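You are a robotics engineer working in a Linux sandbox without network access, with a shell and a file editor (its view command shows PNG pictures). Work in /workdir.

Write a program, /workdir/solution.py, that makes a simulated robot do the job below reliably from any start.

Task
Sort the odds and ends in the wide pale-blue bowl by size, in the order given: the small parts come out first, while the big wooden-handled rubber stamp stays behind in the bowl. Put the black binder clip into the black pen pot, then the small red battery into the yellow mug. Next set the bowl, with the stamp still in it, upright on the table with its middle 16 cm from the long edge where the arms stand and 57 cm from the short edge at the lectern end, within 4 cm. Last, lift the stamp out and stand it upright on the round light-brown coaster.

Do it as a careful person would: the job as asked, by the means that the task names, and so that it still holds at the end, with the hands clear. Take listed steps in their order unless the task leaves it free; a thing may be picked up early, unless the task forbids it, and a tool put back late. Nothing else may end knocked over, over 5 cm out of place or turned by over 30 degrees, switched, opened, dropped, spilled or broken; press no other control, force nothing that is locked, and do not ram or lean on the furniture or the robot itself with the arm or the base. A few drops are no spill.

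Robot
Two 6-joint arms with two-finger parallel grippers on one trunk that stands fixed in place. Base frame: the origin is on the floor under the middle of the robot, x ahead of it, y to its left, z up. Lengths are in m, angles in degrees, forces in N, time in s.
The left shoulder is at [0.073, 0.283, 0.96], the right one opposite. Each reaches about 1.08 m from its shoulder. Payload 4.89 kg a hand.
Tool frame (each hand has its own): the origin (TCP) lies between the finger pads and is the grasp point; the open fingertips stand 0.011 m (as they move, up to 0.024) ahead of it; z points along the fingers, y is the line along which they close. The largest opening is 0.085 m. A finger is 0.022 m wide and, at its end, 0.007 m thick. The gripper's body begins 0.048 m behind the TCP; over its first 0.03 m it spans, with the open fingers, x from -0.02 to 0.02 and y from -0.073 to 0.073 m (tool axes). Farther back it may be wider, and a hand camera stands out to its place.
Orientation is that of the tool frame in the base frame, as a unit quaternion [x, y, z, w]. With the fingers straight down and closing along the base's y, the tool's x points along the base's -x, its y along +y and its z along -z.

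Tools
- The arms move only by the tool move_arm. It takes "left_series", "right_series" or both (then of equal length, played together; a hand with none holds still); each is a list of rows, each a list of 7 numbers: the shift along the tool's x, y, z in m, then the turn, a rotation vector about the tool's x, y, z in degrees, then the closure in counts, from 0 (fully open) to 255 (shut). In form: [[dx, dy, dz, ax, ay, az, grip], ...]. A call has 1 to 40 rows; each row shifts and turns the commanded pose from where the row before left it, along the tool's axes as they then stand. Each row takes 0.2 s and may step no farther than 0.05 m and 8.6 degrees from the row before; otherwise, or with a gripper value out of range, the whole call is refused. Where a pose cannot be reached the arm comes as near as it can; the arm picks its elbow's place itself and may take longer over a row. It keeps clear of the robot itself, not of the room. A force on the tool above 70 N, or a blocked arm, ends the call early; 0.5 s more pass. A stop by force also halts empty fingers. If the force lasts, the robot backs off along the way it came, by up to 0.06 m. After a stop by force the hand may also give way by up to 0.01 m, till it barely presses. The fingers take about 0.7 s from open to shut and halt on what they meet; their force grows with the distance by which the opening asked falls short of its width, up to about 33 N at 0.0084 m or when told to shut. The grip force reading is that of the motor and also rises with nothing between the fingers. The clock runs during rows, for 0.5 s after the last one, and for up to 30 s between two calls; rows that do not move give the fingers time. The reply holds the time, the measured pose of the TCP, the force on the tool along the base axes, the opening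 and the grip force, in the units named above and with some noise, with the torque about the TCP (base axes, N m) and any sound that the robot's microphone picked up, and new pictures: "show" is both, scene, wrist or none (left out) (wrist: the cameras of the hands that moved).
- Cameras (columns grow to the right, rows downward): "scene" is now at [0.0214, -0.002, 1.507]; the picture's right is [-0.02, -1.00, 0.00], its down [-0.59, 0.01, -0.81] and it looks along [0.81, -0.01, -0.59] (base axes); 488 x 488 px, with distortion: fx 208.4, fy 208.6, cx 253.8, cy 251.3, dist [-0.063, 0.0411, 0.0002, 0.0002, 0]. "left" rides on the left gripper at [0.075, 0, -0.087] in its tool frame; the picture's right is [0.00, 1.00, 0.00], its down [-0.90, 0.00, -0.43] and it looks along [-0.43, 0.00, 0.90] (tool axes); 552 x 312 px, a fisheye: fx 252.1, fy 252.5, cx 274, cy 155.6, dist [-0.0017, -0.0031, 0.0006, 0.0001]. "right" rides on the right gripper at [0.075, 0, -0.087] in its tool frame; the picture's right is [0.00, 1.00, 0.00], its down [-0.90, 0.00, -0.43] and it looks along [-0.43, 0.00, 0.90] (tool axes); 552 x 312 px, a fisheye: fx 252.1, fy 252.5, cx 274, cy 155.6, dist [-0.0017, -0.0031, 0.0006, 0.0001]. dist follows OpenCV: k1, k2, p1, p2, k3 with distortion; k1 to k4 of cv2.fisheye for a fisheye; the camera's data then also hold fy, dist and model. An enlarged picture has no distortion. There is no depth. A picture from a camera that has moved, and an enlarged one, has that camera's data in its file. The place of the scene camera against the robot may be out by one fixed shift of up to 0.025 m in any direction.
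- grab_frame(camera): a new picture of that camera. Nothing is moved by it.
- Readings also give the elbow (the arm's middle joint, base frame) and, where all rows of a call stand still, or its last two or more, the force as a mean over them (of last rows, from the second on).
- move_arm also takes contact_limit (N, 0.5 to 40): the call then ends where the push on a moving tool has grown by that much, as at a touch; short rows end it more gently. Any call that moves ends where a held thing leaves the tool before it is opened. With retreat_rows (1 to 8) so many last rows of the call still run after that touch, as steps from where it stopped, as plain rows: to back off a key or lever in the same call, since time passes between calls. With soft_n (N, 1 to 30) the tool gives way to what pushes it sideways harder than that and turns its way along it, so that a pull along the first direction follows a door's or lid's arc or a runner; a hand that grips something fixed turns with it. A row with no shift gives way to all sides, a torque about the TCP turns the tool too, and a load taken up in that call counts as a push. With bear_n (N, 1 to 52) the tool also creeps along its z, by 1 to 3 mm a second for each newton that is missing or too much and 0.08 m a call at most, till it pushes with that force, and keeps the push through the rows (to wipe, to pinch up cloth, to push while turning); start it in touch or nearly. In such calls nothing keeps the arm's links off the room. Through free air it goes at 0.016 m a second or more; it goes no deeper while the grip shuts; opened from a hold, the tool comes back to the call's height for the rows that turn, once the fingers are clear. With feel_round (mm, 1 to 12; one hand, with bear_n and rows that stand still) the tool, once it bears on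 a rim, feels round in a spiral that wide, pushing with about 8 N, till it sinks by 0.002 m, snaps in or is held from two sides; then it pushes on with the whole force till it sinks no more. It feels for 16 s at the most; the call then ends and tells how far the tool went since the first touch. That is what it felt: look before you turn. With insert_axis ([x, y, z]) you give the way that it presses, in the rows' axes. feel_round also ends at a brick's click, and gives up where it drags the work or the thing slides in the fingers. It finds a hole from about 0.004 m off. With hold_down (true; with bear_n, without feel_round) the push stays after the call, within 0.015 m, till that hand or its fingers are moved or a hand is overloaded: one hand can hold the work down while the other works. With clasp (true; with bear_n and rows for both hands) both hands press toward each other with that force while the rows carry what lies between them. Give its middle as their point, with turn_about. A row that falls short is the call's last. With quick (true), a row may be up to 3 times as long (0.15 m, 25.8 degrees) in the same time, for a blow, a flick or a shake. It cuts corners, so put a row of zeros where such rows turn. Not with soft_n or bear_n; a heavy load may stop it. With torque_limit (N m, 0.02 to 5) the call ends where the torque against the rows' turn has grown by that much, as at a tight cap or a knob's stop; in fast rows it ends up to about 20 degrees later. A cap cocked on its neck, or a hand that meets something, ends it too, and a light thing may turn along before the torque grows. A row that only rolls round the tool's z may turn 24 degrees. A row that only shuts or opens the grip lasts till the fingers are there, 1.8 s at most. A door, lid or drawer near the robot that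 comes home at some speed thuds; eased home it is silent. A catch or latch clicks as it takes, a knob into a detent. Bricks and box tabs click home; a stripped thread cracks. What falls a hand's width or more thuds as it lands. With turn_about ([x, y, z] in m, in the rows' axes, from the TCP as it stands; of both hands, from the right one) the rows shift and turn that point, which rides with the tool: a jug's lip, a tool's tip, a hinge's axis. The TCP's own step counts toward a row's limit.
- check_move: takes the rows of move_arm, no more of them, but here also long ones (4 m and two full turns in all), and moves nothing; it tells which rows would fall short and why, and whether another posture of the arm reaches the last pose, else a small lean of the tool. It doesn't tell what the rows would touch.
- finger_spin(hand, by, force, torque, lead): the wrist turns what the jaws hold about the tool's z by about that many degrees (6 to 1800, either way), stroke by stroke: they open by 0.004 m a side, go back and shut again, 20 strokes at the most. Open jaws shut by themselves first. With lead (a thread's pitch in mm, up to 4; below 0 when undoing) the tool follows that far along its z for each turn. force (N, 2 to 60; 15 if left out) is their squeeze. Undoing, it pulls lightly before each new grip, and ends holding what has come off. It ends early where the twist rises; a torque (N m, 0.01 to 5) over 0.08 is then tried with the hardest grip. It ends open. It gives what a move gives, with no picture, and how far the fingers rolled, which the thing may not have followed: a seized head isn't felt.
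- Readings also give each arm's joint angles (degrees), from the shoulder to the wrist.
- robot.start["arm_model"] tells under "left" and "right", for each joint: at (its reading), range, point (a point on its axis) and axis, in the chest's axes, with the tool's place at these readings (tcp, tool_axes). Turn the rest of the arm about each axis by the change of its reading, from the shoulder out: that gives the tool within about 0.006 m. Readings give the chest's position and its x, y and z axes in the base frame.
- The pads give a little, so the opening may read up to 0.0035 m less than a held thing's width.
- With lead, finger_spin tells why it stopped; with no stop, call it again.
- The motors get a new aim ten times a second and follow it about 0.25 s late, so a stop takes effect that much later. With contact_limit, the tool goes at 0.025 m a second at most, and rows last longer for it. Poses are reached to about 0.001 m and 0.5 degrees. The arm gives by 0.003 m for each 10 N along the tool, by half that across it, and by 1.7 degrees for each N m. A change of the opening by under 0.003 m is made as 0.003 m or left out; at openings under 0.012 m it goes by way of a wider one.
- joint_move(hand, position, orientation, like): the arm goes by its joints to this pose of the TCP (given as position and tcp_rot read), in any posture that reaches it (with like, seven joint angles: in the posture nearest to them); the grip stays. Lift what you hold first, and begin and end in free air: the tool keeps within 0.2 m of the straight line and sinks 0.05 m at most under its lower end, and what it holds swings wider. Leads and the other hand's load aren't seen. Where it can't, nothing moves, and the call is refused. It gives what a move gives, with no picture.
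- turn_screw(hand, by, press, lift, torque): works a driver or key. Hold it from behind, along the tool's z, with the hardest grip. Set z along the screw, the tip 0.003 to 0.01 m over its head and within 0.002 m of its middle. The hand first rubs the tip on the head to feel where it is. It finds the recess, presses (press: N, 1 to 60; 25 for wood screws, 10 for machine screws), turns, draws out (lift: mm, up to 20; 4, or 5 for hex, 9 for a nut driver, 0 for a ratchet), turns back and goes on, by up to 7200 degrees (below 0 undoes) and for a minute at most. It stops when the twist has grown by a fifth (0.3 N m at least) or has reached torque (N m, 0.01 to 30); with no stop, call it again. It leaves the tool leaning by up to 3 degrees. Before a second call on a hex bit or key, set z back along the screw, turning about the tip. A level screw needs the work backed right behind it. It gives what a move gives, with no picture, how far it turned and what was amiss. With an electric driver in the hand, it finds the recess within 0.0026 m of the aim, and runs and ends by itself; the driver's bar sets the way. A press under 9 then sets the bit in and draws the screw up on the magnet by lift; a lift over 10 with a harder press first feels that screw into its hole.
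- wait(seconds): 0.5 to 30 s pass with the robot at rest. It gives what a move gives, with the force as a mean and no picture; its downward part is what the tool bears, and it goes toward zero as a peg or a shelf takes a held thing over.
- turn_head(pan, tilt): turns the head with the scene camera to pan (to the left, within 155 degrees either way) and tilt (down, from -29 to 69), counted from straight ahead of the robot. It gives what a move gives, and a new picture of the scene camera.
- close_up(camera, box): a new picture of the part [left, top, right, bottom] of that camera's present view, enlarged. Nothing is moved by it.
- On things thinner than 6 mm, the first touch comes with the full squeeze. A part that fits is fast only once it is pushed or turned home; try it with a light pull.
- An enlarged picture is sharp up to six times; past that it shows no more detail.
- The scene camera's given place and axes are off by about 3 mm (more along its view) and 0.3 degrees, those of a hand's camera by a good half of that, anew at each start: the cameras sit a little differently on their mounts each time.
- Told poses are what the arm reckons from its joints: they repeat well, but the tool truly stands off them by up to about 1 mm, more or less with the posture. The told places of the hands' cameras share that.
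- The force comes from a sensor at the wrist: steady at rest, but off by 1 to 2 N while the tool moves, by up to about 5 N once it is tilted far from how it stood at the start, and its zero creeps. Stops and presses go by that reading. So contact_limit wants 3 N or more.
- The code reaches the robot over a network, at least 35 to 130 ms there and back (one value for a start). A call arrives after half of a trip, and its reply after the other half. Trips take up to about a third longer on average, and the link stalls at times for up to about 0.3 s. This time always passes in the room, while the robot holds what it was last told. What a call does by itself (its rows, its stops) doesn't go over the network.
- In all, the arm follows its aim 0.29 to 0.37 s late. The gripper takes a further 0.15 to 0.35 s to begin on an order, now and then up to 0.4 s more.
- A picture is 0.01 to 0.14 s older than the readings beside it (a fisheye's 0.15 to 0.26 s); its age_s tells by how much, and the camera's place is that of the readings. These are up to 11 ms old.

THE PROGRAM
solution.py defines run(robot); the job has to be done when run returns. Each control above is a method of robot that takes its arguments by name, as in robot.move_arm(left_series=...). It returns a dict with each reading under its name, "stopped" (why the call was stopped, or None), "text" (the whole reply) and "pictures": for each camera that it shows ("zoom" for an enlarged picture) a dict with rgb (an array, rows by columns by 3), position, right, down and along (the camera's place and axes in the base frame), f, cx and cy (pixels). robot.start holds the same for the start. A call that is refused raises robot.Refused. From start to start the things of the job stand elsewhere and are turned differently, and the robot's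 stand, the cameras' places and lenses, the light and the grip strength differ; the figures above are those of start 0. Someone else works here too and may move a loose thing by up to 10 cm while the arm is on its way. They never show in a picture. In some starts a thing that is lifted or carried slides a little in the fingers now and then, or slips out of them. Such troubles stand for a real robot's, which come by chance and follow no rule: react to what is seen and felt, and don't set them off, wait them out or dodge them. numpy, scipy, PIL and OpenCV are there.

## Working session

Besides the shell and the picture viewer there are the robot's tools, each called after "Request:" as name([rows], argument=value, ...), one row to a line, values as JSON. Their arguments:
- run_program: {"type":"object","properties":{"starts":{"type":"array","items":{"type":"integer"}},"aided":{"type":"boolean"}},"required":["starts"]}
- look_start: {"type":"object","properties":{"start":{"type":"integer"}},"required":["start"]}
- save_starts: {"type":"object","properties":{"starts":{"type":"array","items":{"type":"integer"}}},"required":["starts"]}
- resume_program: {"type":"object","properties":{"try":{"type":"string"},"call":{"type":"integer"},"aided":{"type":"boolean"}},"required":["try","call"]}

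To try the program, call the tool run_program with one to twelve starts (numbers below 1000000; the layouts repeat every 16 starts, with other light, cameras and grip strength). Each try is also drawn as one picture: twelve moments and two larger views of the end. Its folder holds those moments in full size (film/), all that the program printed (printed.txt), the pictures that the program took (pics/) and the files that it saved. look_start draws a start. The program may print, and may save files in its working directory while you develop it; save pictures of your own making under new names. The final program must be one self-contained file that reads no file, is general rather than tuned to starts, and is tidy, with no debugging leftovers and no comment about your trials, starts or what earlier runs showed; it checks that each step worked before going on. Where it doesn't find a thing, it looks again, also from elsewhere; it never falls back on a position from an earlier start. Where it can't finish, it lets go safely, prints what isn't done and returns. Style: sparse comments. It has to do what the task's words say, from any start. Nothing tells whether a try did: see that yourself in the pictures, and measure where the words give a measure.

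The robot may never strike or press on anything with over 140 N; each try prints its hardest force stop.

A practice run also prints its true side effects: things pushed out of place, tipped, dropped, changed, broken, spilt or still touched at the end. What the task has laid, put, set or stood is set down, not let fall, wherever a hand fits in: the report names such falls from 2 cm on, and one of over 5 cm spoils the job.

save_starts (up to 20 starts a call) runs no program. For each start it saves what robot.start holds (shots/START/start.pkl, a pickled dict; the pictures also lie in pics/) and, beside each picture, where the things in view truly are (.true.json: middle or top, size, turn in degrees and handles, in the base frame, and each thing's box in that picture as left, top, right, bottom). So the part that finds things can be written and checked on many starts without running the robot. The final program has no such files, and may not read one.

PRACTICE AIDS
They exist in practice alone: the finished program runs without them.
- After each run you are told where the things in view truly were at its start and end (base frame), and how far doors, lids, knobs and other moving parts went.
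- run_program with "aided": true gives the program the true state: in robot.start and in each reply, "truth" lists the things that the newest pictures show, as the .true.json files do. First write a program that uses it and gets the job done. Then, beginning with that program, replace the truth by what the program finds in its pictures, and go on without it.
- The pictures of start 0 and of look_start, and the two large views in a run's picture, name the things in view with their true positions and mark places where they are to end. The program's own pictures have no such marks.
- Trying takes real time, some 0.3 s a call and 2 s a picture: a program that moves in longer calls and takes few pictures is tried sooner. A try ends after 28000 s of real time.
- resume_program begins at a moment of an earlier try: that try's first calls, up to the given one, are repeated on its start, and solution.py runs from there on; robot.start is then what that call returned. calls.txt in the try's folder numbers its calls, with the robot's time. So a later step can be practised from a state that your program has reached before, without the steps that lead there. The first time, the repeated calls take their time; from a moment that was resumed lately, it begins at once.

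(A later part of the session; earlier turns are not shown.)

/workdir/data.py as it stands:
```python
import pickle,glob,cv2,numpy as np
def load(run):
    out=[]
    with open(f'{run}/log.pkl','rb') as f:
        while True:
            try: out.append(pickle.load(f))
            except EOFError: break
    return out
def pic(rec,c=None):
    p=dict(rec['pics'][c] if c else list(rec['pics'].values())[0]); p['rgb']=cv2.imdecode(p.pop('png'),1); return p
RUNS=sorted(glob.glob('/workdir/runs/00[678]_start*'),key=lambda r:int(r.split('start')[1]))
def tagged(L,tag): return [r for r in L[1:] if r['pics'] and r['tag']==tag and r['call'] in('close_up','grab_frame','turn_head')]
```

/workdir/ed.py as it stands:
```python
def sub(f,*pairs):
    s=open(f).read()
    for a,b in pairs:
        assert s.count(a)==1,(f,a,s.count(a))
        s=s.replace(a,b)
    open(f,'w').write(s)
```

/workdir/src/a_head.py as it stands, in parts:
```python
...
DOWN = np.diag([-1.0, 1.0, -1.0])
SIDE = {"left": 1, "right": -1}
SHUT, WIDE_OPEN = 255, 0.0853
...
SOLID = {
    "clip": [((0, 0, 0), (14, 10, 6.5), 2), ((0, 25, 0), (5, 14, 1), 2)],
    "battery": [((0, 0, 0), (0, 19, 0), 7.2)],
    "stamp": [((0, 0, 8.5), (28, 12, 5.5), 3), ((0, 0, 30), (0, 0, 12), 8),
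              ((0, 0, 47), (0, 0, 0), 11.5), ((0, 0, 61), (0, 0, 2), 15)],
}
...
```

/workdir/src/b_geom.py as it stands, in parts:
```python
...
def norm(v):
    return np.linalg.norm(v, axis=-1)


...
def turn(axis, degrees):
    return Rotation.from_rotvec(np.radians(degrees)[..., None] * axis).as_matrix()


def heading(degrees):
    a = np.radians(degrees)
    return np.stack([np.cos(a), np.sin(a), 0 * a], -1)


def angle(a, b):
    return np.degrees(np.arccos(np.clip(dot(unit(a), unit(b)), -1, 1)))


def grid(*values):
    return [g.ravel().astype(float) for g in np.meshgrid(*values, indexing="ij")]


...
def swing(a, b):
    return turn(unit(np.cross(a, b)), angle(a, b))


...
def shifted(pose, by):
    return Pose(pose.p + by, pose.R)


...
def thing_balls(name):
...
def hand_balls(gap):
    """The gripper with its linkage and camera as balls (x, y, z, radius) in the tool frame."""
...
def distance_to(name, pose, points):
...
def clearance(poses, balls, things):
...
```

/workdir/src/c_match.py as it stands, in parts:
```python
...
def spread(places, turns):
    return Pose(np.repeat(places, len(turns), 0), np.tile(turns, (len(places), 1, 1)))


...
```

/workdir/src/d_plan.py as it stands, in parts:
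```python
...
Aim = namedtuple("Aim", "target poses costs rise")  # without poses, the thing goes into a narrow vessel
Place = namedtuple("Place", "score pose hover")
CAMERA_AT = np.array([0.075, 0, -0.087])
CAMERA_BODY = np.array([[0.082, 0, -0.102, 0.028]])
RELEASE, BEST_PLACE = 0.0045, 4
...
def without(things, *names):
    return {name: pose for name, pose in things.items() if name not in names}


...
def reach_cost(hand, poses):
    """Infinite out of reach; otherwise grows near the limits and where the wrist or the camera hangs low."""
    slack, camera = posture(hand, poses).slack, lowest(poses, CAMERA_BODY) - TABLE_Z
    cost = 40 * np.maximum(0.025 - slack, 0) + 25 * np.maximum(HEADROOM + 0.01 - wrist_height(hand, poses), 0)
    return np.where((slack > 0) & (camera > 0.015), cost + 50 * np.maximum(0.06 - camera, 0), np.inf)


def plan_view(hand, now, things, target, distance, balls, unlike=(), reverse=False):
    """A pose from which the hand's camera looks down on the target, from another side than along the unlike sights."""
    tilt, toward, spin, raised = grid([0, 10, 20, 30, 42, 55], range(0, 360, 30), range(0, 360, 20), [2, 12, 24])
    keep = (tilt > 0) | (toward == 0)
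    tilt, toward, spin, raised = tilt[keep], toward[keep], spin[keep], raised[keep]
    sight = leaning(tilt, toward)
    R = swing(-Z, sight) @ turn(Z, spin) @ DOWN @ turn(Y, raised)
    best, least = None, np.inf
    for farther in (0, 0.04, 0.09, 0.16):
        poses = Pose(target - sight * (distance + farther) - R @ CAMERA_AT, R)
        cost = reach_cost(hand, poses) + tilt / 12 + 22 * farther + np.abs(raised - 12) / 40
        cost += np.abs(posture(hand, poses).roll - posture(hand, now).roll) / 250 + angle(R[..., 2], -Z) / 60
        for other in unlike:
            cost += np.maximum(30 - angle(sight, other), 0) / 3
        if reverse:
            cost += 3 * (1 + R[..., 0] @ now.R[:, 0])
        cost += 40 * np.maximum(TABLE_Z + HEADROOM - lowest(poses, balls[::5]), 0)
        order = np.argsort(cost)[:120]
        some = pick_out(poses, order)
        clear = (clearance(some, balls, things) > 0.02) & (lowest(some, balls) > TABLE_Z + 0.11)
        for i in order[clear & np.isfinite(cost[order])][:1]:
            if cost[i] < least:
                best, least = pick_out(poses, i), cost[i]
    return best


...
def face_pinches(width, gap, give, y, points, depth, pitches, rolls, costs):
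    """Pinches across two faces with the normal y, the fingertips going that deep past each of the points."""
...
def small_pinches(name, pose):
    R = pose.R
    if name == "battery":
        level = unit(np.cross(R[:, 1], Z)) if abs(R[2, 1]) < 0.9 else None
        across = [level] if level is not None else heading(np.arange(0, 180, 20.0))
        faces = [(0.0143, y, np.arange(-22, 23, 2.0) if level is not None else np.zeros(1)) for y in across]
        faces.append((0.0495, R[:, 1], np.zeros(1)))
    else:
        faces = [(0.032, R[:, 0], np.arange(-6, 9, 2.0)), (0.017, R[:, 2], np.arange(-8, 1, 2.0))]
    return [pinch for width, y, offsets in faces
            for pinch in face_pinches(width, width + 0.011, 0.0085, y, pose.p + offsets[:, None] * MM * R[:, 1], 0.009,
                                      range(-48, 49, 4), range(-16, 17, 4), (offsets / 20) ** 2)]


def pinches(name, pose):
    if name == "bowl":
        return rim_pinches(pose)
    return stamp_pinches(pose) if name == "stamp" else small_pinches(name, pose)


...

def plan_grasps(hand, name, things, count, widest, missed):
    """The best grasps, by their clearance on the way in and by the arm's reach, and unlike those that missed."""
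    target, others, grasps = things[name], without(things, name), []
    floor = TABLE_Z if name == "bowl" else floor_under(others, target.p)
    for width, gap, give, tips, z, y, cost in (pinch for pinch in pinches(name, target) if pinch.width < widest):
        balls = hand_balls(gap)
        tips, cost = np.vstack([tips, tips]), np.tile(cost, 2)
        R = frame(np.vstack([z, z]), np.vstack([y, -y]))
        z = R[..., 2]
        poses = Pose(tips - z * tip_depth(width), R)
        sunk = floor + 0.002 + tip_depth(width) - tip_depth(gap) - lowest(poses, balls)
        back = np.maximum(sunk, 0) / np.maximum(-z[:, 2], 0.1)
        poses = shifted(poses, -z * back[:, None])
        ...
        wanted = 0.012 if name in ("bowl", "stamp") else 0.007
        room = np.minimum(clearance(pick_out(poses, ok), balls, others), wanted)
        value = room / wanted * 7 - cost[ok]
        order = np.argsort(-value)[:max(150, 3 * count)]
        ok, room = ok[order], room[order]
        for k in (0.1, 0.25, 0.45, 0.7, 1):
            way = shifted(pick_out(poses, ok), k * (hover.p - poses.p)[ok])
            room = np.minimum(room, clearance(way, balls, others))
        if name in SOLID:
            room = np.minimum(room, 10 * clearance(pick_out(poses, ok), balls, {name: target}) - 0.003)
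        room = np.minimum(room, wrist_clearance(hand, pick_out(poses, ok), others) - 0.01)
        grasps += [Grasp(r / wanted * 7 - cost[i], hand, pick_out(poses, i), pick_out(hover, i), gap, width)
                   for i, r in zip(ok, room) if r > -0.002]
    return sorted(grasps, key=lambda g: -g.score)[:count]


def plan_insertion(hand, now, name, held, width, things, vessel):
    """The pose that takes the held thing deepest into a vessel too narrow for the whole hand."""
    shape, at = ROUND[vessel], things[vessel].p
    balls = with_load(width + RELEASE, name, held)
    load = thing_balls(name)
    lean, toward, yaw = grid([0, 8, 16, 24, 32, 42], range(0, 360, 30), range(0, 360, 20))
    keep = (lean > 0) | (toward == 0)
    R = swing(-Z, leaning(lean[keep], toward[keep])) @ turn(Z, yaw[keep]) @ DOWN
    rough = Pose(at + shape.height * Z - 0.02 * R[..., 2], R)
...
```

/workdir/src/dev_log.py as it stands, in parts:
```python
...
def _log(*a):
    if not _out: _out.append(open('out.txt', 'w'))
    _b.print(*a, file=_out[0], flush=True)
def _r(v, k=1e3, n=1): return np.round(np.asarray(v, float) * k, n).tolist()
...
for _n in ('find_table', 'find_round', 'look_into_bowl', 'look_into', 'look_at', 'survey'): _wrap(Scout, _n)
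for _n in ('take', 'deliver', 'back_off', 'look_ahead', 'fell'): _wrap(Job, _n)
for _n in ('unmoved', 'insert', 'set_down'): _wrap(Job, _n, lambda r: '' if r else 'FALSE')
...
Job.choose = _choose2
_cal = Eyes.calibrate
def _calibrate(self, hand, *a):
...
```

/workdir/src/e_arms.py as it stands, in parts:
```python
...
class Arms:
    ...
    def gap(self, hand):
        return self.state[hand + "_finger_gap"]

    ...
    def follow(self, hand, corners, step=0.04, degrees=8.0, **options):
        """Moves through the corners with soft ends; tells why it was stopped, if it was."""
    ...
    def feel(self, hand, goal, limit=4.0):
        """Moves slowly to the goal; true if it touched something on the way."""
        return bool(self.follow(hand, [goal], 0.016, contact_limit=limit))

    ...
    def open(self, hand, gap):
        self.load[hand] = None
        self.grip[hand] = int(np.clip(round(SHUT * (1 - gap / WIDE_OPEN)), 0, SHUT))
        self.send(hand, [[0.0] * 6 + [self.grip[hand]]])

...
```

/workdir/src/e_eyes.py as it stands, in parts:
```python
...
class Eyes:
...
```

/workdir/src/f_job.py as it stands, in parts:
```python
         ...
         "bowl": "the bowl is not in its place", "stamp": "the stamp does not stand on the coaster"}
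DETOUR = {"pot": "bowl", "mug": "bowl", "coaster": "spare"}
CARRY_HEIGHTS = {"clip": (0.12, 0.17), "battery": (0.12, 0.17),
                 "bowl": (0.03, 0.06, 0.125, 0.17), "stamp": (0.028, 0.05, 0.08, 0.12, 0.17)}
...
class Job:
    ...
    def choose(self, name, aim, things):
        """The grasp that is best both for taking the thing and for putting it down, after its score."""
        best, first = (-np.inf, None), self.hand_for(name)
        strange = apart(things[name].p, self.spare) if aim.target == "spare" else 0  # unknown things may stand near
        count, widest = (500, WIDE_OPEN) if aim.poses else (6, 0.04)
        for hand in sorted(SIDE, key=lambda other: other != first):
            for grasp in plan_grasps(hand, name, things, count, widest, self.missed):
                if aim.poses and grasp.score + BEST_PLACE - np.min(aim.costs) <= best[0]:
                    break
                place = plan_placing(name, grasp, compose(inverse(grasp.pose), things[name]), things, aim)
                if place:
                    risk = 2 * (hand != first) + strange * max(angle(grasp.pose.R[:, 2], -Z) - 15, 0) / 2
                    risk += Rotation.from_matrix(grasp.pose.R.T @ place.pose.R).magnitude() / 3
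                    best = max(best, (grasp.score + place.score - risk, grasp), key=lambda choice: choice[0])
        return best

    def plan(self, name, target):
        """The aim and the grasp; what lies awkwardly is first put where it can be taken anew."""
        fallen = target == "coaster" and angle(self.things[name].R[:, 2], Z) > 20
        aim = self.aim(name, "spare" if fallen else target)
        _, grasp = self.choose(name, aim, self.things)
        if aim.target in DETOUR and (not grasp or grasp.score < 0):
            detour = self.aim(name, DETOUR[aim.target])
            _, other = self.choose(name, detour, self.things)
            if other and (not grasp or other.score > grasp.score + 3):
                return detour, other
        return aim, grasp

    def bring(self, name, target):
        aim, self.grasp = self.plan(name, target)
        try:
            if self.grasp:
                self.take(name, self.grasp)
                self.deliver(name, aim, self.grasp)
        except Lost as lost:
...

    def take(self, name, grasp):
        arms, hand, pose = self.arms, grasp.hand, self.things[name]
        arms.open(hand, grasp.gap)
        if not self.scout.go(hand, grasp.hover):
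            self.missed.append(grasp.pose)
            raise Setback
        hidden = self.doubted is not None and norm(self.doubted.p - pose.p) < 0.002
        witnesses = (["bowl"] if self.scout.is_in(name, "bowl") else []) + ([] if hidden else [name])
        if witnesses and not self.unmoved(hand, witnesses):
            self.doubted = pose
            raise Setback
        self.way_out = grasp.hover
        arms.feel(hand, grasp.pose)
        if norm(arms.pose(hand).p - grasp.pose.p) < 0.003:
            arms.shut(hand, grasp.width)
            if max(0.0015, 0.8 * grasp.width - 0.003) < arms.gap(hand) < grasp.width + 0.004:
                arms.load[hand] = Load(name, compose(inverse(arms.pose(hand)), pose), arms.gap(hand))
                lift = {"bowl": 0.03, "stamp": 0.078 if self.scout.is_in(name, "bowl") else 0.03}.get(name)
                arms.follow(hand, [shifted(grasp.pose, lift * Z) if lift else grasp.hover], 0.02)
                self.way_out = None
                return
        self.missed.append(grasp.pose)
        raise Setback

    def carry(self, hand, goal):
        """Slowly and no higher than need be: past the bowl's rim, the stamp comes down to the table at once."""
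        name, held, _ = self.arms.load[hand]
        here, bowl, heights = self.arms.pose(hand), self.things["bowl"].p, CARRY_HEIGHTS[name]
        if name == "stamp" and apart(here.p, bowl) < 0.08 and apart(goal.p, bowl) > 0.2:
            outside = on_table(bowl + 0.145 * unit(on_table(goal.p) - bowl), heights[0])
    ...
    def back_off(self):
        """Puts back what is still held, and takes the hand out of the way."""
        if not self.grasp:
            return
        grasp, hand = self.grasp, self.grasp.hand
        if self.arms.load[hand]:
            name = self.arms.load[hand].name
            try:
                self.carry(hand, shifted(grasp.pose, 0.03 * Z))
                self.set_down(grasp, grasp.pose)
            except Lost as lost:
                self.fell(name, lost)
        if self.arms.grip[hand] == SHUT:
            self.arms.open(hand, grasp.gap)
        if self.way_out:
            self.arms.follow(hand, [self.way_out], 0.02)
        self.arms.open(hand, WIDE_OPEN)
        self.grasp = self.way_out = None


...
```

View /workdir/v/m.png

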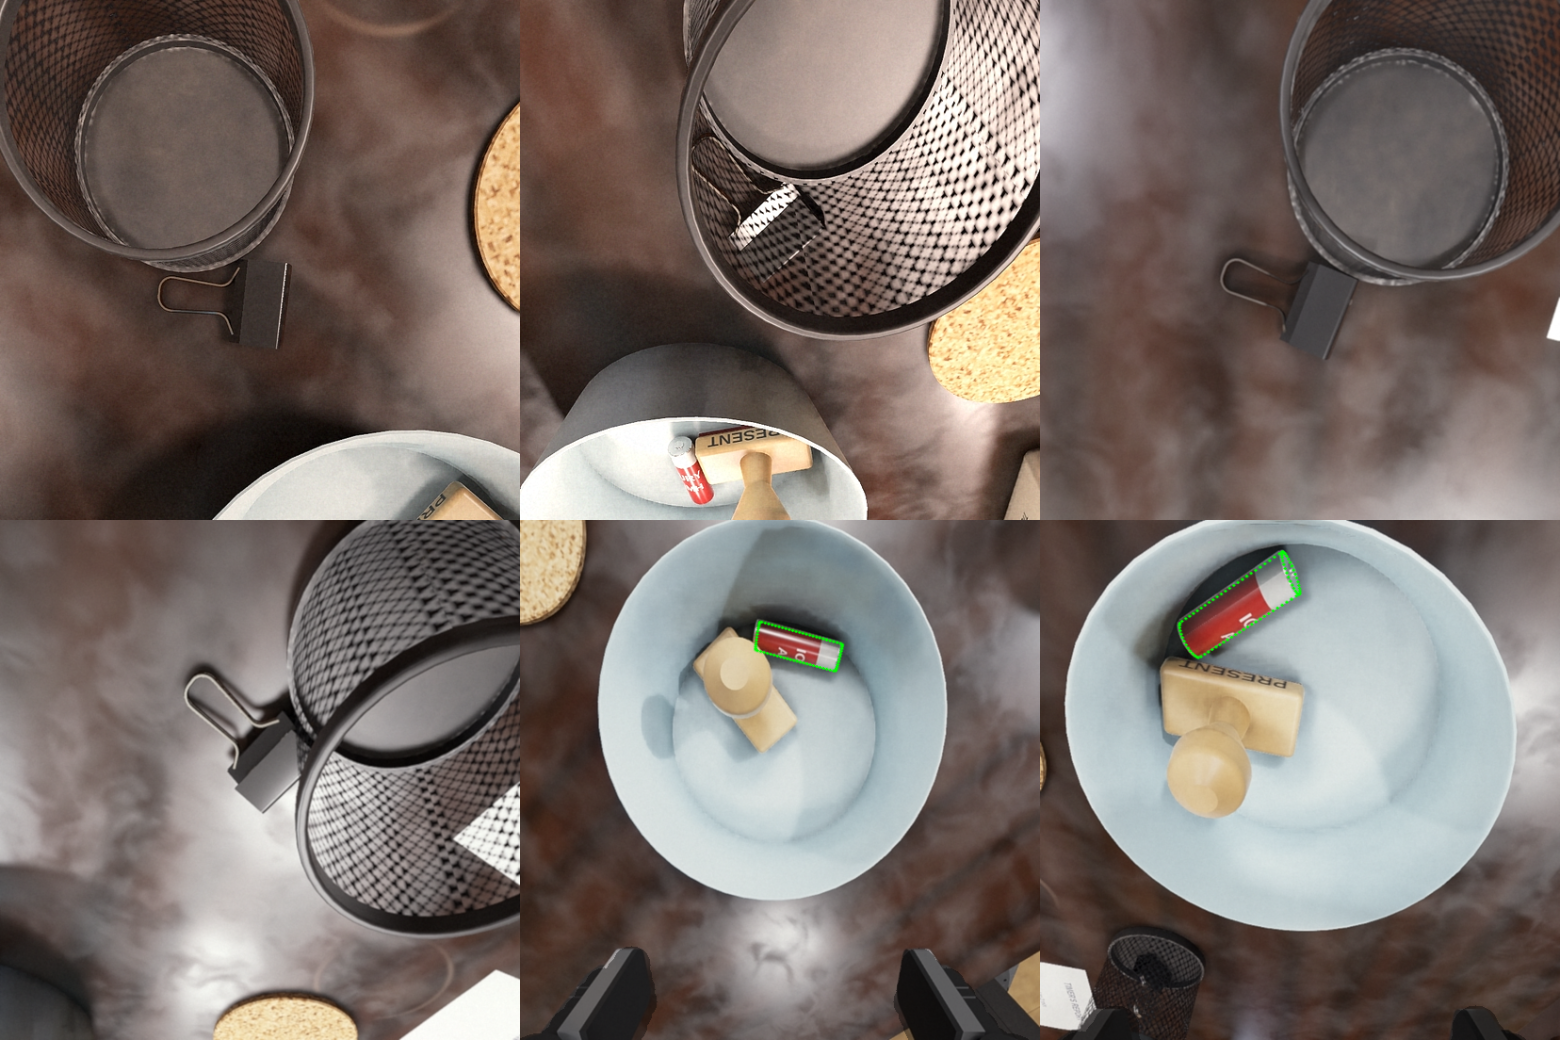

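```bash
cd /workdir && for s in 2 5; do echo "=== $s"; awk '/FAULT/{f=1} f' runs/014_start$s/out.txt | grep 'FAULT\|choose\|!!\|FALSE\|shut\|look_at\|stopped\|truth \(clip\|battery\|stamp\)' | cut -c1-140; done; grep -h 'choose' runs/01[123]*/out.txt | awk '{print $3,$4,$7}' | sort | awk '{split($3,a,"/"); k=$1" "$2; s[k]=s[k]" "a[1]} END{for(k in s) print k, s[k]}'; grep -h 'stopped' runs/014_start1/out.txt | head -1; python - <<'E'
from data import *
L=load('runs/014_start1'); print(L[37]['reply']['text'])
E
```

```text
=== 2
   FAULT drop clip 12 15
   ~ truth clip [0.801, 0.102, 0.86] -> [0.96, 0.216, 0.779] -31.0 97 call 26
   !! deliver clip Lost 
    -> choose battery mug right score 3.8/-1.3 at [0.793, 0.01, 0.782] z [-0.07, 0.07, -1.0] w 0.014 cpu 1.4
    shut 0.0145
   ~ truth battery [0.792, 0.035, 0.761] -> [0.799, 0.028, 0.86] 1.0 90 call 45
   FAULT drop battery 18 22
   ~ truth battery [0.799, 0.028, 0.86] -> [0.667, -0.161, 0.757] 167.0 90 call 46
   !! deliver battery Lost 
129.7 #52 look_at right battery
    -> choose battery mug right score 6.7/1.4 at [0.666, -0.162, 0.776] z [0.0, 0.0, -1.0] w 0.014 cpu 1.4
    shut 0.0139
   ~ truth battery [0.667, -0.161, 0.757] -> [0.667, -0.161, 0.86] 167.0 90 call 62
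   ~ truth battery [0.667, -0.161, 0.86] -> [0.632, -0.311, 0.877] 150.0 90 call 63
   ~ truth battery [0.632, -0.311, 0.877] -> [0.631, -0.311, 0.809] 150.0 90 call 65
   ~ truth battery [0.631, -0.311, 0.809] -> [0.631, -0.311, 0.764] 150.0 90 call 66
    -> choose bowl table left score 7.0/11.0 at [0.761, -0.02, 0.801] z [0.13, 0.23, -0.96] w 0.005 cpu 0.0
   ~ truth stamp [0.831, 0.045, 0.792] -> [0.835, 0.037, 0.794] -8.0 1 call 82
    shut 0.0027
   ~ truth stamp [0.835, 0.037, 0.794] -> [0.834, 0.038, 0.823] -8.0 1 call 83
   FAULT drop bowl 6 16
   ~ truth stamp [0.834, 0.038, 0.823] -> [0.796, 0.135, 0.792] -14.0 0 call 84
   !! deliver bowl Lost 
    -> choose bowl table left score 7.0/11.0 at [0.74, 0.068, 0.801] z [0.09, 0.25, -0.96] w 0.005 cpu 0.1
   ~ truth stamp [0.798, 0.137, 0.792] -> [0.801, 0.131, 0.793] -17.0 0 call 97
    shut 0.0048
   ~ truth stamp [0.801, 0.131, 0.793] -> [0.801, 0.131, 0.822] -17.0 1 call 98
   ~ truth stamp [0.801, 0.131, 0.822] -> [0.725, 0.252, 0.823] -17.0 0 call 99
   ~ truth stamp [0.725, 0.252, 0.823] -> [0.726, 0.251, 0.793] -17.0 0 call 100
   ~ stopped 100 stopped in row 5 (left hand): the force on the tool changed by as much as was asked; the commanded pose now li
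    -> choose stamp coaster left score 6.9/10.9 at [0.727, 0.25, 0.816] z [0.35, -0.23, -0.91] w 0.030 cpu 0.4
    shut 0.0296
   ~ truth stamp [0.726, 0.25, 0.793] -> [0.725, 0.251, 0.87] -16.0 1 call 119
   FAULT drop stamp 3 12
   ~ truth stamp [0.725, 0.251, 0.87] -> [0.674, 0.274, 0.778] 152.0 105 call 120
   !! deliver stamp Lost 
    -> choose stamp spare left score 6.5/0.0 at [0.699, 0.261, 0.802] z [0.0, 0.0, -1.0] w 0.030 cpu 4.2
    shut 0.0299
   ~ truth stamp [0.673, 0.274, 0.778] -> [0.673, 0.275, 0.857] 152.0 105 call 132
   ~ truth stamp [0.673, 0.275, 0.857] -> [0.787, 0.025, 0.815] -121.0 105 call 133
   ~ truth stamp [0.787, 0.025, 0.815] -> [0.787, 0.025, 0.774] -120.0 105 call 134
   ~ stopped 134 stopped in row 6 (left hand): the force on the tool changed by as much as was asked; the commanded pose now li
344.0 #139 look_at left stamp
    -> choose stamp spare left score 1.8/3.1 at [0.77, -0.003, 0.774] z [0.43, 0.71, -0.56] w 0.030 cpu 3.8
    shut 0.0299
   ~ truth stamp [0.788, 0.025, 0.774] -> [0.789, 0.026, 0.803] -119.0 105 call 149
   ~ truth stamp [0.789, 0.026, 0.803] -> [0.799, 0.048, 0.829] 59.0 0 call 150
   ~ truth stamp [0.799, 0.048, 0.829] -> [0.8, 0.048, 0.789] 60.0 0 call 151
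   ~ stopped 151 stopped in row 6 (left hand): the force on the tool changed by as much as was asked; the commanded pose now li
391.4 #156 look_at left stamp
    -> choose stamp coaster left score 7.0/11.0 at [0.801, 0.048, 0.812] z [0.41, -0.11, -0.91] w 0.030 cpu 0.2
    shut 0.0296
   ~ truth stamp [0.8, 0.048, 0.789] -> [0.8, 0.049, 0.819] 60.0 0 call 166
   ~ truth stamp [0.8, 0.049, 0.819] -> [0.969, 0.099, 0.82] 60.0 0 call 167
   ~ truth stamp [0.969, 0.099, 0.82] -> [0.97, 0.1, 0.795] 60.0 0 call 169
   ~ stopped 169 stopped in row 5 (left hand): the force on the tool changed by as much as was asked; the commanded pose now li
431.2 #174 look_at left stamp
=== 5
   FAULT drop clip 8 17
   ~ truth clip [0.751, 0.145, 0.86] -> [0.792, 0.31, 0.758] 3.0 0 call 24
   !! deliver clip Lost 
 65.1 #28 look_at left clip
    -> choose clip pot left score 6.6/-0.8 at [0.793, 0.299, 0.776] z [0.0, 0.0, -1.0] w 0.032 cpu 0.8
    shut 0.032
   ~ truth clip [0.793, 0.311, 0.758] -> [0.793, 0.311, 0.859] 3.0 1 call 38
   ~ truth clip [0.793, 0.311, 0.859] -> [0.847, 0.38, 0.883] 50.0 16 call 39
   ~ truth clip [0.847, 0.38, 0.883] -> [0.847, 0.38, 0.817] 50.0 16 call 41
   ~ truth clip [0.847, 0.38, 0.817] -> [0.845, 0.38, 0.762] 49.0 0 call 42
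    -> choose battery mug left score 5.0/-0.3 at [0.744, 0.06, 0.782] z [-0.07, 0.07, -1.0] w 0.014 cpu 1.9
    shut 0.0144
   ~ truth battery [0.743, 0.084, 0.761] -> [0.749, 0.078, 0.86] 0.0 90 call 58
   FAULT drop battery 4 16
   ~ truth battery [0.749, 0.078, 0.86] -> [0.739, 0.063, 0.761] -4.0 90 call 59
   !! deliver battery Lost 
    -> choose battery mug left score 6.7/1.5 at [0.74, 0.06, 0.78] z [0.0, 0.0, -1.0] w 0.014 cpu 1.9
    shut 0.014
   ~ truth battery [0.74, 0.063, 0.761] -> [0.74, 0.063, 0.861] -4.0 90 call 71
   ~ truth battery [0.74, 0.063, 0.861] -> [0.545, -0.041, 0.878] -10.0 91 call 72
   ~ truth battery [0.545, -0.041, 0.878] -> [0.544, -0.04, 0.809] -10.0 90 call 74
   ~ truth battery [0.544, -0.04, 0.809] -> [0.545, -0.04, 0.764] -10.0 90 call 75
    -> choose bowl table left score 7.0/11.0 at [0.71, 0.028, 0.801] z [0.13, 0.23, -0.96] w 0.005 cpu 0.1
   ~ truth stamp [0.78, 0.093, 0.792] -> [0.785, 0.088, 0.793] -2.0 1 call 93
    shut 0.0028
   ~ truth stamp [0.785, 0.088, 0.793] -> [0.785, 0.088, 0.825] -2.0 1 call 94
   FAULT drop bowl 5 16
   ~ truth stamp [0.785, 0.088, 0.825] -> [0.761, 0.151, 0.792] -13.0 0 call 95
   !! deliver bowl Lost 
    -> choose bowl table left score 7.0/11.0 at [0.708, 0.088, 0.801] z [0.09, 0.25, -0.96] w 0.005 cpu 0.1
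   ~ truth stamp [0.763, 0.153, 0.792] -> [0.769, 0.147, 0.793] -20.0 1 call 108
    shut 0.0032
   ~ truth stamp [0.769, 0.147, 0.793] -> [0.769, 0.148, 0.823] -20.0 1 call 109
   ~ truth stamp [0.769, 0.148, 0.823] -> [0.673, 0.296, 0.823] -20.0 1 call 110
   ~ truth stamp [0.673, 0.296, 0.823] -> [0.674, 0.297, 0.793] -20.0 1 call 111
   ~ stopped 111 stopped in row 5 (left hand): the force on the tool changed by as much as was asked; the commanded pose now li
    -> choose stamp coaster left score 7.0/10.9 at [0.674, 0.296, 0.816] z [0.26, -0.02, -0.97] w 0.030 cpu 0.4
    shut 0.0296
   ~ truth stamp [0.673, 0.296, 0.793] -> [0.672, 0.296, 0.87] -20.0 0 call 130
   FAULT drop stamp 7 12
   ~ truth stamp [0.672, 0.296, 0.87] -> [0.902, 0.243, 0.77] 112.0 82 call 131
   !! deliver stamp Lost 
301.4 #135 look_at left stamp
    -> choose stamp spare left score 6.4/3.1 at [0.88, 0.233, 0.782] z [0.0, -0.0, -1.0] w 0.062 cpu 1.8
    shut 0.0624
   ~ truth stamp [0.902, 0.242, 0.77] -> [0.902, 0.242, 0.799] 113.0 81 call 145
   ~ truth stamp [0.902, 0.242, 0.799] -> [0.765, 0.122, 0.805] 151.0 91 call 146
   ~ truth stamp [0.765, 0.122, 0.805] -> [0.766, 0.121, 0.766] 151.0 90 call 147
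   ~ stopped 147 stopped in row 6 (left hand): the force on the tool changed by as much as was asked; the commanded pose now li
365.0 #152 look_at left stamp
    -> choose stamp spare left score 3.6/6.7 at [0.783, 0.149, 0.776] z [-0.37, -0.63, -0.68] w 0.030 cpu 3.2
    shut 0.03
   ~ truth stamp [0.766, 0.12, 0.765] -> [0.767, 0.12, 0.795] 149.0 89 call 162
   ~ truth stamp [0.767, 0.12, 0.795] -> [0.823, 0.021, 0.765] -47.0 90 call 163
   ~ stopped 163 stopped in row 12 (left hand): the held thing left the tool; the commanded pose is now the measured one
   !! deliver stamp Lost 
406.7 #169 look_at left stamp
429.2 #181 look_at left stamp
    -> choose stamp spare left score 6.4/3.5 at [0.818, -0.015, 0.785] z [0.0, 0.0, -1.0] w 0.017 cpu 2.3
    shut 0.0168
   ~ truth stamp [0.824, 0.022, 0.765] -> [0.824, 0.023, 0.795] -47.0 90 call 191
   ~ truth stamp [0.824, 0.023, 0.795] -> [0.764, 0.122, 0.804] -30.0 90 call 192
   ~ truth stamp [0.764, 0.122, 0.804] -> [0.764, 0.122, 0.765] -30.0 90 call 193
   ~ stopped 193 stopped in row 6 (left hand): the force on the tool changed by as much as was asked; the commanded pose now li
467.1 #198 look_at left stamp
    -> choose stamp spare left score 3.6/6.6 at [0.781, 0.152, 0.776] z [-0.37, -0.64, -0.67] w 0.030 cpu 3.5
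    shut 0.03
   ~ truth stamp [0.764, 0.122, 0.765] -> [0.765, 0.122, 0.795] -30.0 90 call 208
   ~ truth stamp [0.765, 0.122, 0.795] -> [0.749, 0.096, 0.827] 131.0 1 call 209
   ~ truth stamp [0.749, 0.096, 0.827] -> [0.75, 0.096, 0.789] 131.0 1 call 210
   ~ stopped 210 stopped in row 6 (left hand): the force on the tool changed by as much as was asked; the commanded pose now li
512.8 #215 look_at left stamp
    -> choose stamp coaster left score 6.9/10.9 at [0.753, 0.097, 0.812] z [0.17, -0.2, -0.97] w 0.030 cpu 0.6
    shut 0.0296
   ~ truth stamp [0.752, 0.097, 0.789] -> [0.752, 0.097, 0.819] 131.0 0 call 225
   ~ truth stamp [0.752, 0.097, 0.819] -> [0.94, 0.244, 0.821] 120.0 0 call 226
   ~ truth stamp [0.94, 0.244, 0.821] -> [0.939, 0.244, 0.795] 120.0 0 call 228
   ~ stopped 228 stopped in row 5 (left hand): the force on the tool changed by as much as was asked; the commanded pose now li
550.2 #233 look_at left stamp
stamp bowl  0.0 0.0 0.0 0.0 0.0 0.0 0.0 0.0 0.0
stamp coaster  0.0 0.0 0.0 0.0 0.0 0.0 0.0 0.0 0.0 1.7 1.7 5.0 5.8 6.1 6.6 6.7 6.7 6.8 6.9 6.9 6.9 7.0 7.0 7.0 7.0 7.0 7.0 7.0 7.0 7.0 7.0 7.0 7.0 7.0
choose stamp                                       
bowl table  6.9 7.0 7.0 7.0 7.0 7.0 7.0 7.0 7.0 7.0 7.0 7.0 7.0 7.0 7.0 7.0 7.0 7.0 7.0
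choose battery                   
choose bowl                
clip pot  6.4 6.4 6.4 6.4 6.4 6.4 6.5 6.5 6.5 6.5 6.5 6.5 6.5 6.5 6.5 6.5 6.5 6.5 6.6
battery mug  2.0 3.7 3.7 3.7 3.8 3.9 3.9 3.9 4.0 4.0 4.1 4.2 4.2 4.3 4.4 4.4 4.5 4.5 4.6 4.9 4.9 5.4
choose clip                 
   ~ stopped 37 stopped in row 10 (left hand): the force on the tool changed by as much as was asked; the commanded pose now l
t: 87.2
left_position: [0.8786, 0.1193, 0.7862]
left_tcp_rot: [0.011, 0.994, -0.107, -0.035]
left_ft_force: [-1.3, -0.4, 0.7]
left_ft_torque: [0.08, -0.19, 0.03]
left_finger_gap: 0.0432
left_finger_force: 0.1
left_joint angles: [7.8, 65.3, 0.0, 41.2, 104.0, 77.3, 6.3]
left_elbow: [0.4419, 0.3611, 1.138]
right_position: [0.4198, -0.4999, 1.0999]
right_tcp_rot: [0.0, 1.0, 0.0, 0.0]
right_ft_force: [-0.3, 0.3, -1.2]
right_ft_torque: [-0.02, -0.06, 0.04]
right_finger_gap: 0.0853
right_finger_force: 0.1
right_joint angles: [-33.8, -20.4, 0.0, 112.8, 92.3, 90.0, -33.8]
right_elbow: [-0.0589, -0.3322, 1.3579]
left joints allow a turn about the tool's z of: [180.0, -160.0]
chest position: [-0.0002, 0.0, 0.96]
chest axes: [[1.0, 0.0, 0.0], [0.0, 1.0, 0.0], [0.0, 0.0, 1.0]]
head pan, tilt: [0.0, 42.0]
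stopped in row 10 (left hand): the force on the tool changed by as much as was asked; the commanded pose now lies on the row's line, as far along as the tool got
```

```bash
cd /workdir && PYTHONPATH=. python - <<'E'
from ed import sub
sub('src/d_plan.py',
('''Place = namedtuple("Place", "score pose hover")
''','''Place = namedtuple("Place", "score pose hover")
Drag = namedtuple("Drag", "score press shift")
'''),
('''    R = swing(-Z, sight) @ turn(Z, spin) @ DOWN @ turn(Y, raised)
    best, least = None, np.inf
''','''    R = swing(-Z, sight) @ turn(Z, spin) @ DOWN @ turn(Y, raised)
    rays = target - sight[:, None] * np.arange(0.006, 0.15, 0.008)[:, None]
    blocked = sum(distance_to(name, things[name], rays).min(1) < 0.004 for name in things.keys() & {"bowl", "pot", "mug"})
    best, least = None, np.inf
'''),
('''        cost = reach_cost(hand, poses) + tilt / 12 + 22 * farther + np.abs(raised - 12) / 40
''','''        cost = reach_cost(hand, poses) + tilt / 12 + 22 * farther + np.abs(raised - 12) / 40 + 4 * blocked
'''),
('''        faces.append((0.0495, R[:, 1], np.zeros(1)))
''',''),
('''def pinches(name, pose):
''','''def presses(name, pose):
    """The fingertips, a little apart, on top of a small thing; they straddle the battery, so that it cannot roll."""
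    yaw = np.degrees(np.arctan2(pose.R[1, 1], pose.R[0, 1]))
    return [press for y in heading(yaw + np.array([90] if name == "battery" else [0, 45, 90, 135]))
            for press in face_pinches(0.008, 0.008, 0.004, y, pose.p[None], -0.005,
                                      range(-40, 41, 8), range(-40, 41, 5), np.zeros(1))]


def pinches(name, pose):
'''),
('''def plan_grasps(hand, name, things, count, widest, missed):''','''def plan_grasps(hand, name, things, ways, count, missed):'''),
('''    for width, gap, give, tips, z, y, cost in (pinch for pinch in pinches(name, target) if pinch.width < widest):''',
 '''    for width, gap, give, tips, z, y, cost in ways:'''),
('''        if name in SOLID:
            room = np.minimum(room, 10''','''        if name in SOLID and gap > width:
            room = np.minimum(room, 10'''),
('''def plan_insertion(''','''def plan_drag(hand, name, things, allowed, missed):
    """How to press on a small thing and draw it to where there is more room round it."""
    pose, others, body = things[name], without(things, name), thing_balls(name)
    toward, length = grid(range(0, 360, 15), (0.015, 0.025, 0.035, 0.05))
    shifts = heading(toward) * length[:, None]

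    def room_along(start, balls):
        return np.array([clearance(spread(start.p + k * shifts, start.R[None]), balls, others) for k in (0, 0.3, 0.6, 1)])

    room = room_along(pose, body)
    gain = np.minimum(room[-1], 0.035) - room[0] - 0.15 * length
    useful = (gain > 0.003) & (room.min(0) > min(room[0, 0], 0.003) - 0.001) & allowed(pose.p + 2 * shifts)
    drags = []
    for press in plan_grasps(hand, name, things, presses(name, pose), 12, missed):
        free = room_along(press.pose, hand_balls(press.gap)).min(0)
        value = press.score + 200 * gain + 1000 * np.minimum(free - 0.004, 0)
        value -= reach_cost(hand, spread(press.pose.p + shifts, press.pose.R[None]))
        drags += [Drag(value[i], press, shifts[i]) for i in np.flatnonzero(useful & (free > -0.002) & np.isfinite(value))]
    return max(drags, key=lambda drag: drag.score, default=None)


def plan_insertion('''))
sub('src/f_job.py',
('''DETOUR = {"pot": "bowl", "mug": "bowl", "coaster": "spare"}
''',''),
('''        count, widest = (500, WIDE_OPEN) if aim.poses else (6, 0.04)
        for hand in sorted(SIDE, key=lambda other: other != first):
            for grasp in plan_grasps(hand, name, things, count, widest, self.missed):
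''','''        for hand in sorted(SIDE, key=lambda other: other != first):
            for grasp in plan_grasps(hand, name, things, pinches(name, things[name]), 500 if aim.poses else 6, self.missed):
'''),
('''        """The aim and the grasp; what lies awkwardly is first put where it can be taken anew."""
        fallen = target == "coaster" and angle(self.things[name].R[:, 2], Z) > 20
        aim = self.aim(name, "spare" if fallen else target)
        _, grasp = self.choose(name, aim, self.things)
        if aim.target in DETOUR and (not grasp or grasp.score < 0):
            detour = self.aim(name, DETOUR[aim.target])
            _, other = self.choose(name, detour, self.things)
            if other and (not grasp or other.score > grasp.score + 3):
                return detour, other
        return aim, grasp

    def bring(self, name, target):
        aim, self.grasp = self.plan(name, target)
        try:
            if self.grasp:
                self.take(name, self.grasp)
''','''        """The aim and the grasp; a stamp that lies or stands awkwardly is first put where it can be taken anew."""
        fallen = target == "coaster" and angle(self.things[name].R[:, 2], Z) > 20
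        aim = self.aim(name, "spare" if fallen else target)
        _, grasp = self.choose(name, aim, self.things)
        if aim.target == "coaster" and (not grasp or grasp.score < 0):
            _, other = self.choose(name, self.righting, self.things)
            if other and (not grasp or other.score > grasp.score + 3):
                return self.righting, other
        return aim, grasp

    def way_to_free(self, name, grasp):
        """A drag, if a small thing lies too close to a wall to be taken well."""
        misses = sum(norm(pose.p - self.things[name].p) < 0.04 for pose in self.missed)
        if name in ("bowl", "stamp") or (grasp and grasp.score > 1 + 2 * misses):
            return None
        drags = [plan_drag(hand, name, self.things, self.scout.on_top, self.missed) for hand in SIDE]
        drag = max(filter(None, drags), key=lambda drag: drag.score, default=None)
        return drag if drag and (not grasp or drag.score > grasp.score - 2 * misses) else None

    def bring(self, name, target):
        aim, grasp = self.plan(name, target)
        drag = self.way_to_free(name, grasp)
        self.grasp = drag.press if drag else grasp
        try:
            if drag:
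                self.drag(name, drag)
            elif grasp:
                self.take(name, self.grasp)
'''),
('''    def take(self, name, grasp):
        arms, hand, pose = self.arms, grasp.hand, self.things[name]
        arms.open(hand, grasp.gap)
''','''    def approach(self, name, grasp):
        hand, pose = grasp.hand, self.things[name]
        self.arms.open(hand, grasp.gap)
'''),
('''        self.way_out = grasp.hover
        arms.feel(hand, grasp.pose)
''','''        self.way_out = grasp.hover

    def drag(self, name, drag):
        arms, press, hand = self.arms, drag.press, drag.press.hand
        self.approach(name, press)
        self.missed = [press.pose]
        touched = arms.feel(hand, shifted(press.pose, 0.005 * press.pose.R[:, 2]), 3.0)
        if touched and norm(arms.pose(hand).p - press.pose.p) < 0.01:
            arms.follow(hand, [shifted(arms.pose(hand), -0.0012 * Z)])
            arms.feel(hand, shifted(arms.pose(hand), drag.shift), 10.0)
            moved = (arms.pose(hand).p - press.pose.p) * [1, 1, 0]
            self.things[name], self.way_out = shifted(self.things[name], moved), shifted(press.hover, moved)

    def take(self, name, grasp):
        arms, hand, pose = self.arms, grasp.hand, self.things[name]
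        self.approach(name, grasp)
        arms.feel(hand, grasp.pose)
'''),
('''        if self.arms.grip[hand] == SHUT:
            self.arms.open(hand, grasp.gap)
''','''        if self.arms.grip[hand] == SHUT:
            self.arms.open(hand, min(grasp.gap, self.arms.gap(hand) + RELEASE))
'''))
sub('src/dev_log.py',("for _n in ('take', 'deliver',","for _n in ('take', 'drag', 'deliver',"),
("_cal = Eyes.calibrate","""_free = Job.way_to_free
def _free2(self, name, grasp):
    t0 = _time.process_time(); d = _free(self, name, grasp)
    if d: _log('    -> choose drag', name, d.press.hand, 'score %.1f/%.1f' % (d.press.score, d.score), 'z', _r(d.press.pose.R[:, 2], 1, 2), 'by', _r(d.shift), 'cpu %.1f' % (_time.process_time() - t0))
    return d
Job.way_to_free = _free2
_cal = Eyes.calibrate"""))
E
sed -n '/def back_off/,/^def run/p' src/f_job.py
```

```text
    def back_off(self):
        """Puts back what is still held, and takes the hand out of the way."""
        if not self.grasp:
            return
        grasp, hand = self.grasp, self.grasp.hand
        if self.arms.load[hand]:
            name = self.arms.load[hand].name
            try:
                self.carry(hand, shifted(grasp.pose, 0.03 * Z))
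                self.set_down(grasp, grasp.pose)
            except Lost as lost:
                self.fell(name, lost)
        if self.arms.grip[hand] == SHUT:
            self.arms.open(hand, min(grasp.gap, self.arms.gap(hand) + RELEASE))
        if self.way_out:
            self.arms.follow(hand, [self.way_out], 0.02)
        self.arms.open(hand, WIDE_OPEN)
        self.grasp = self.way_out = None


def run(robot):
```

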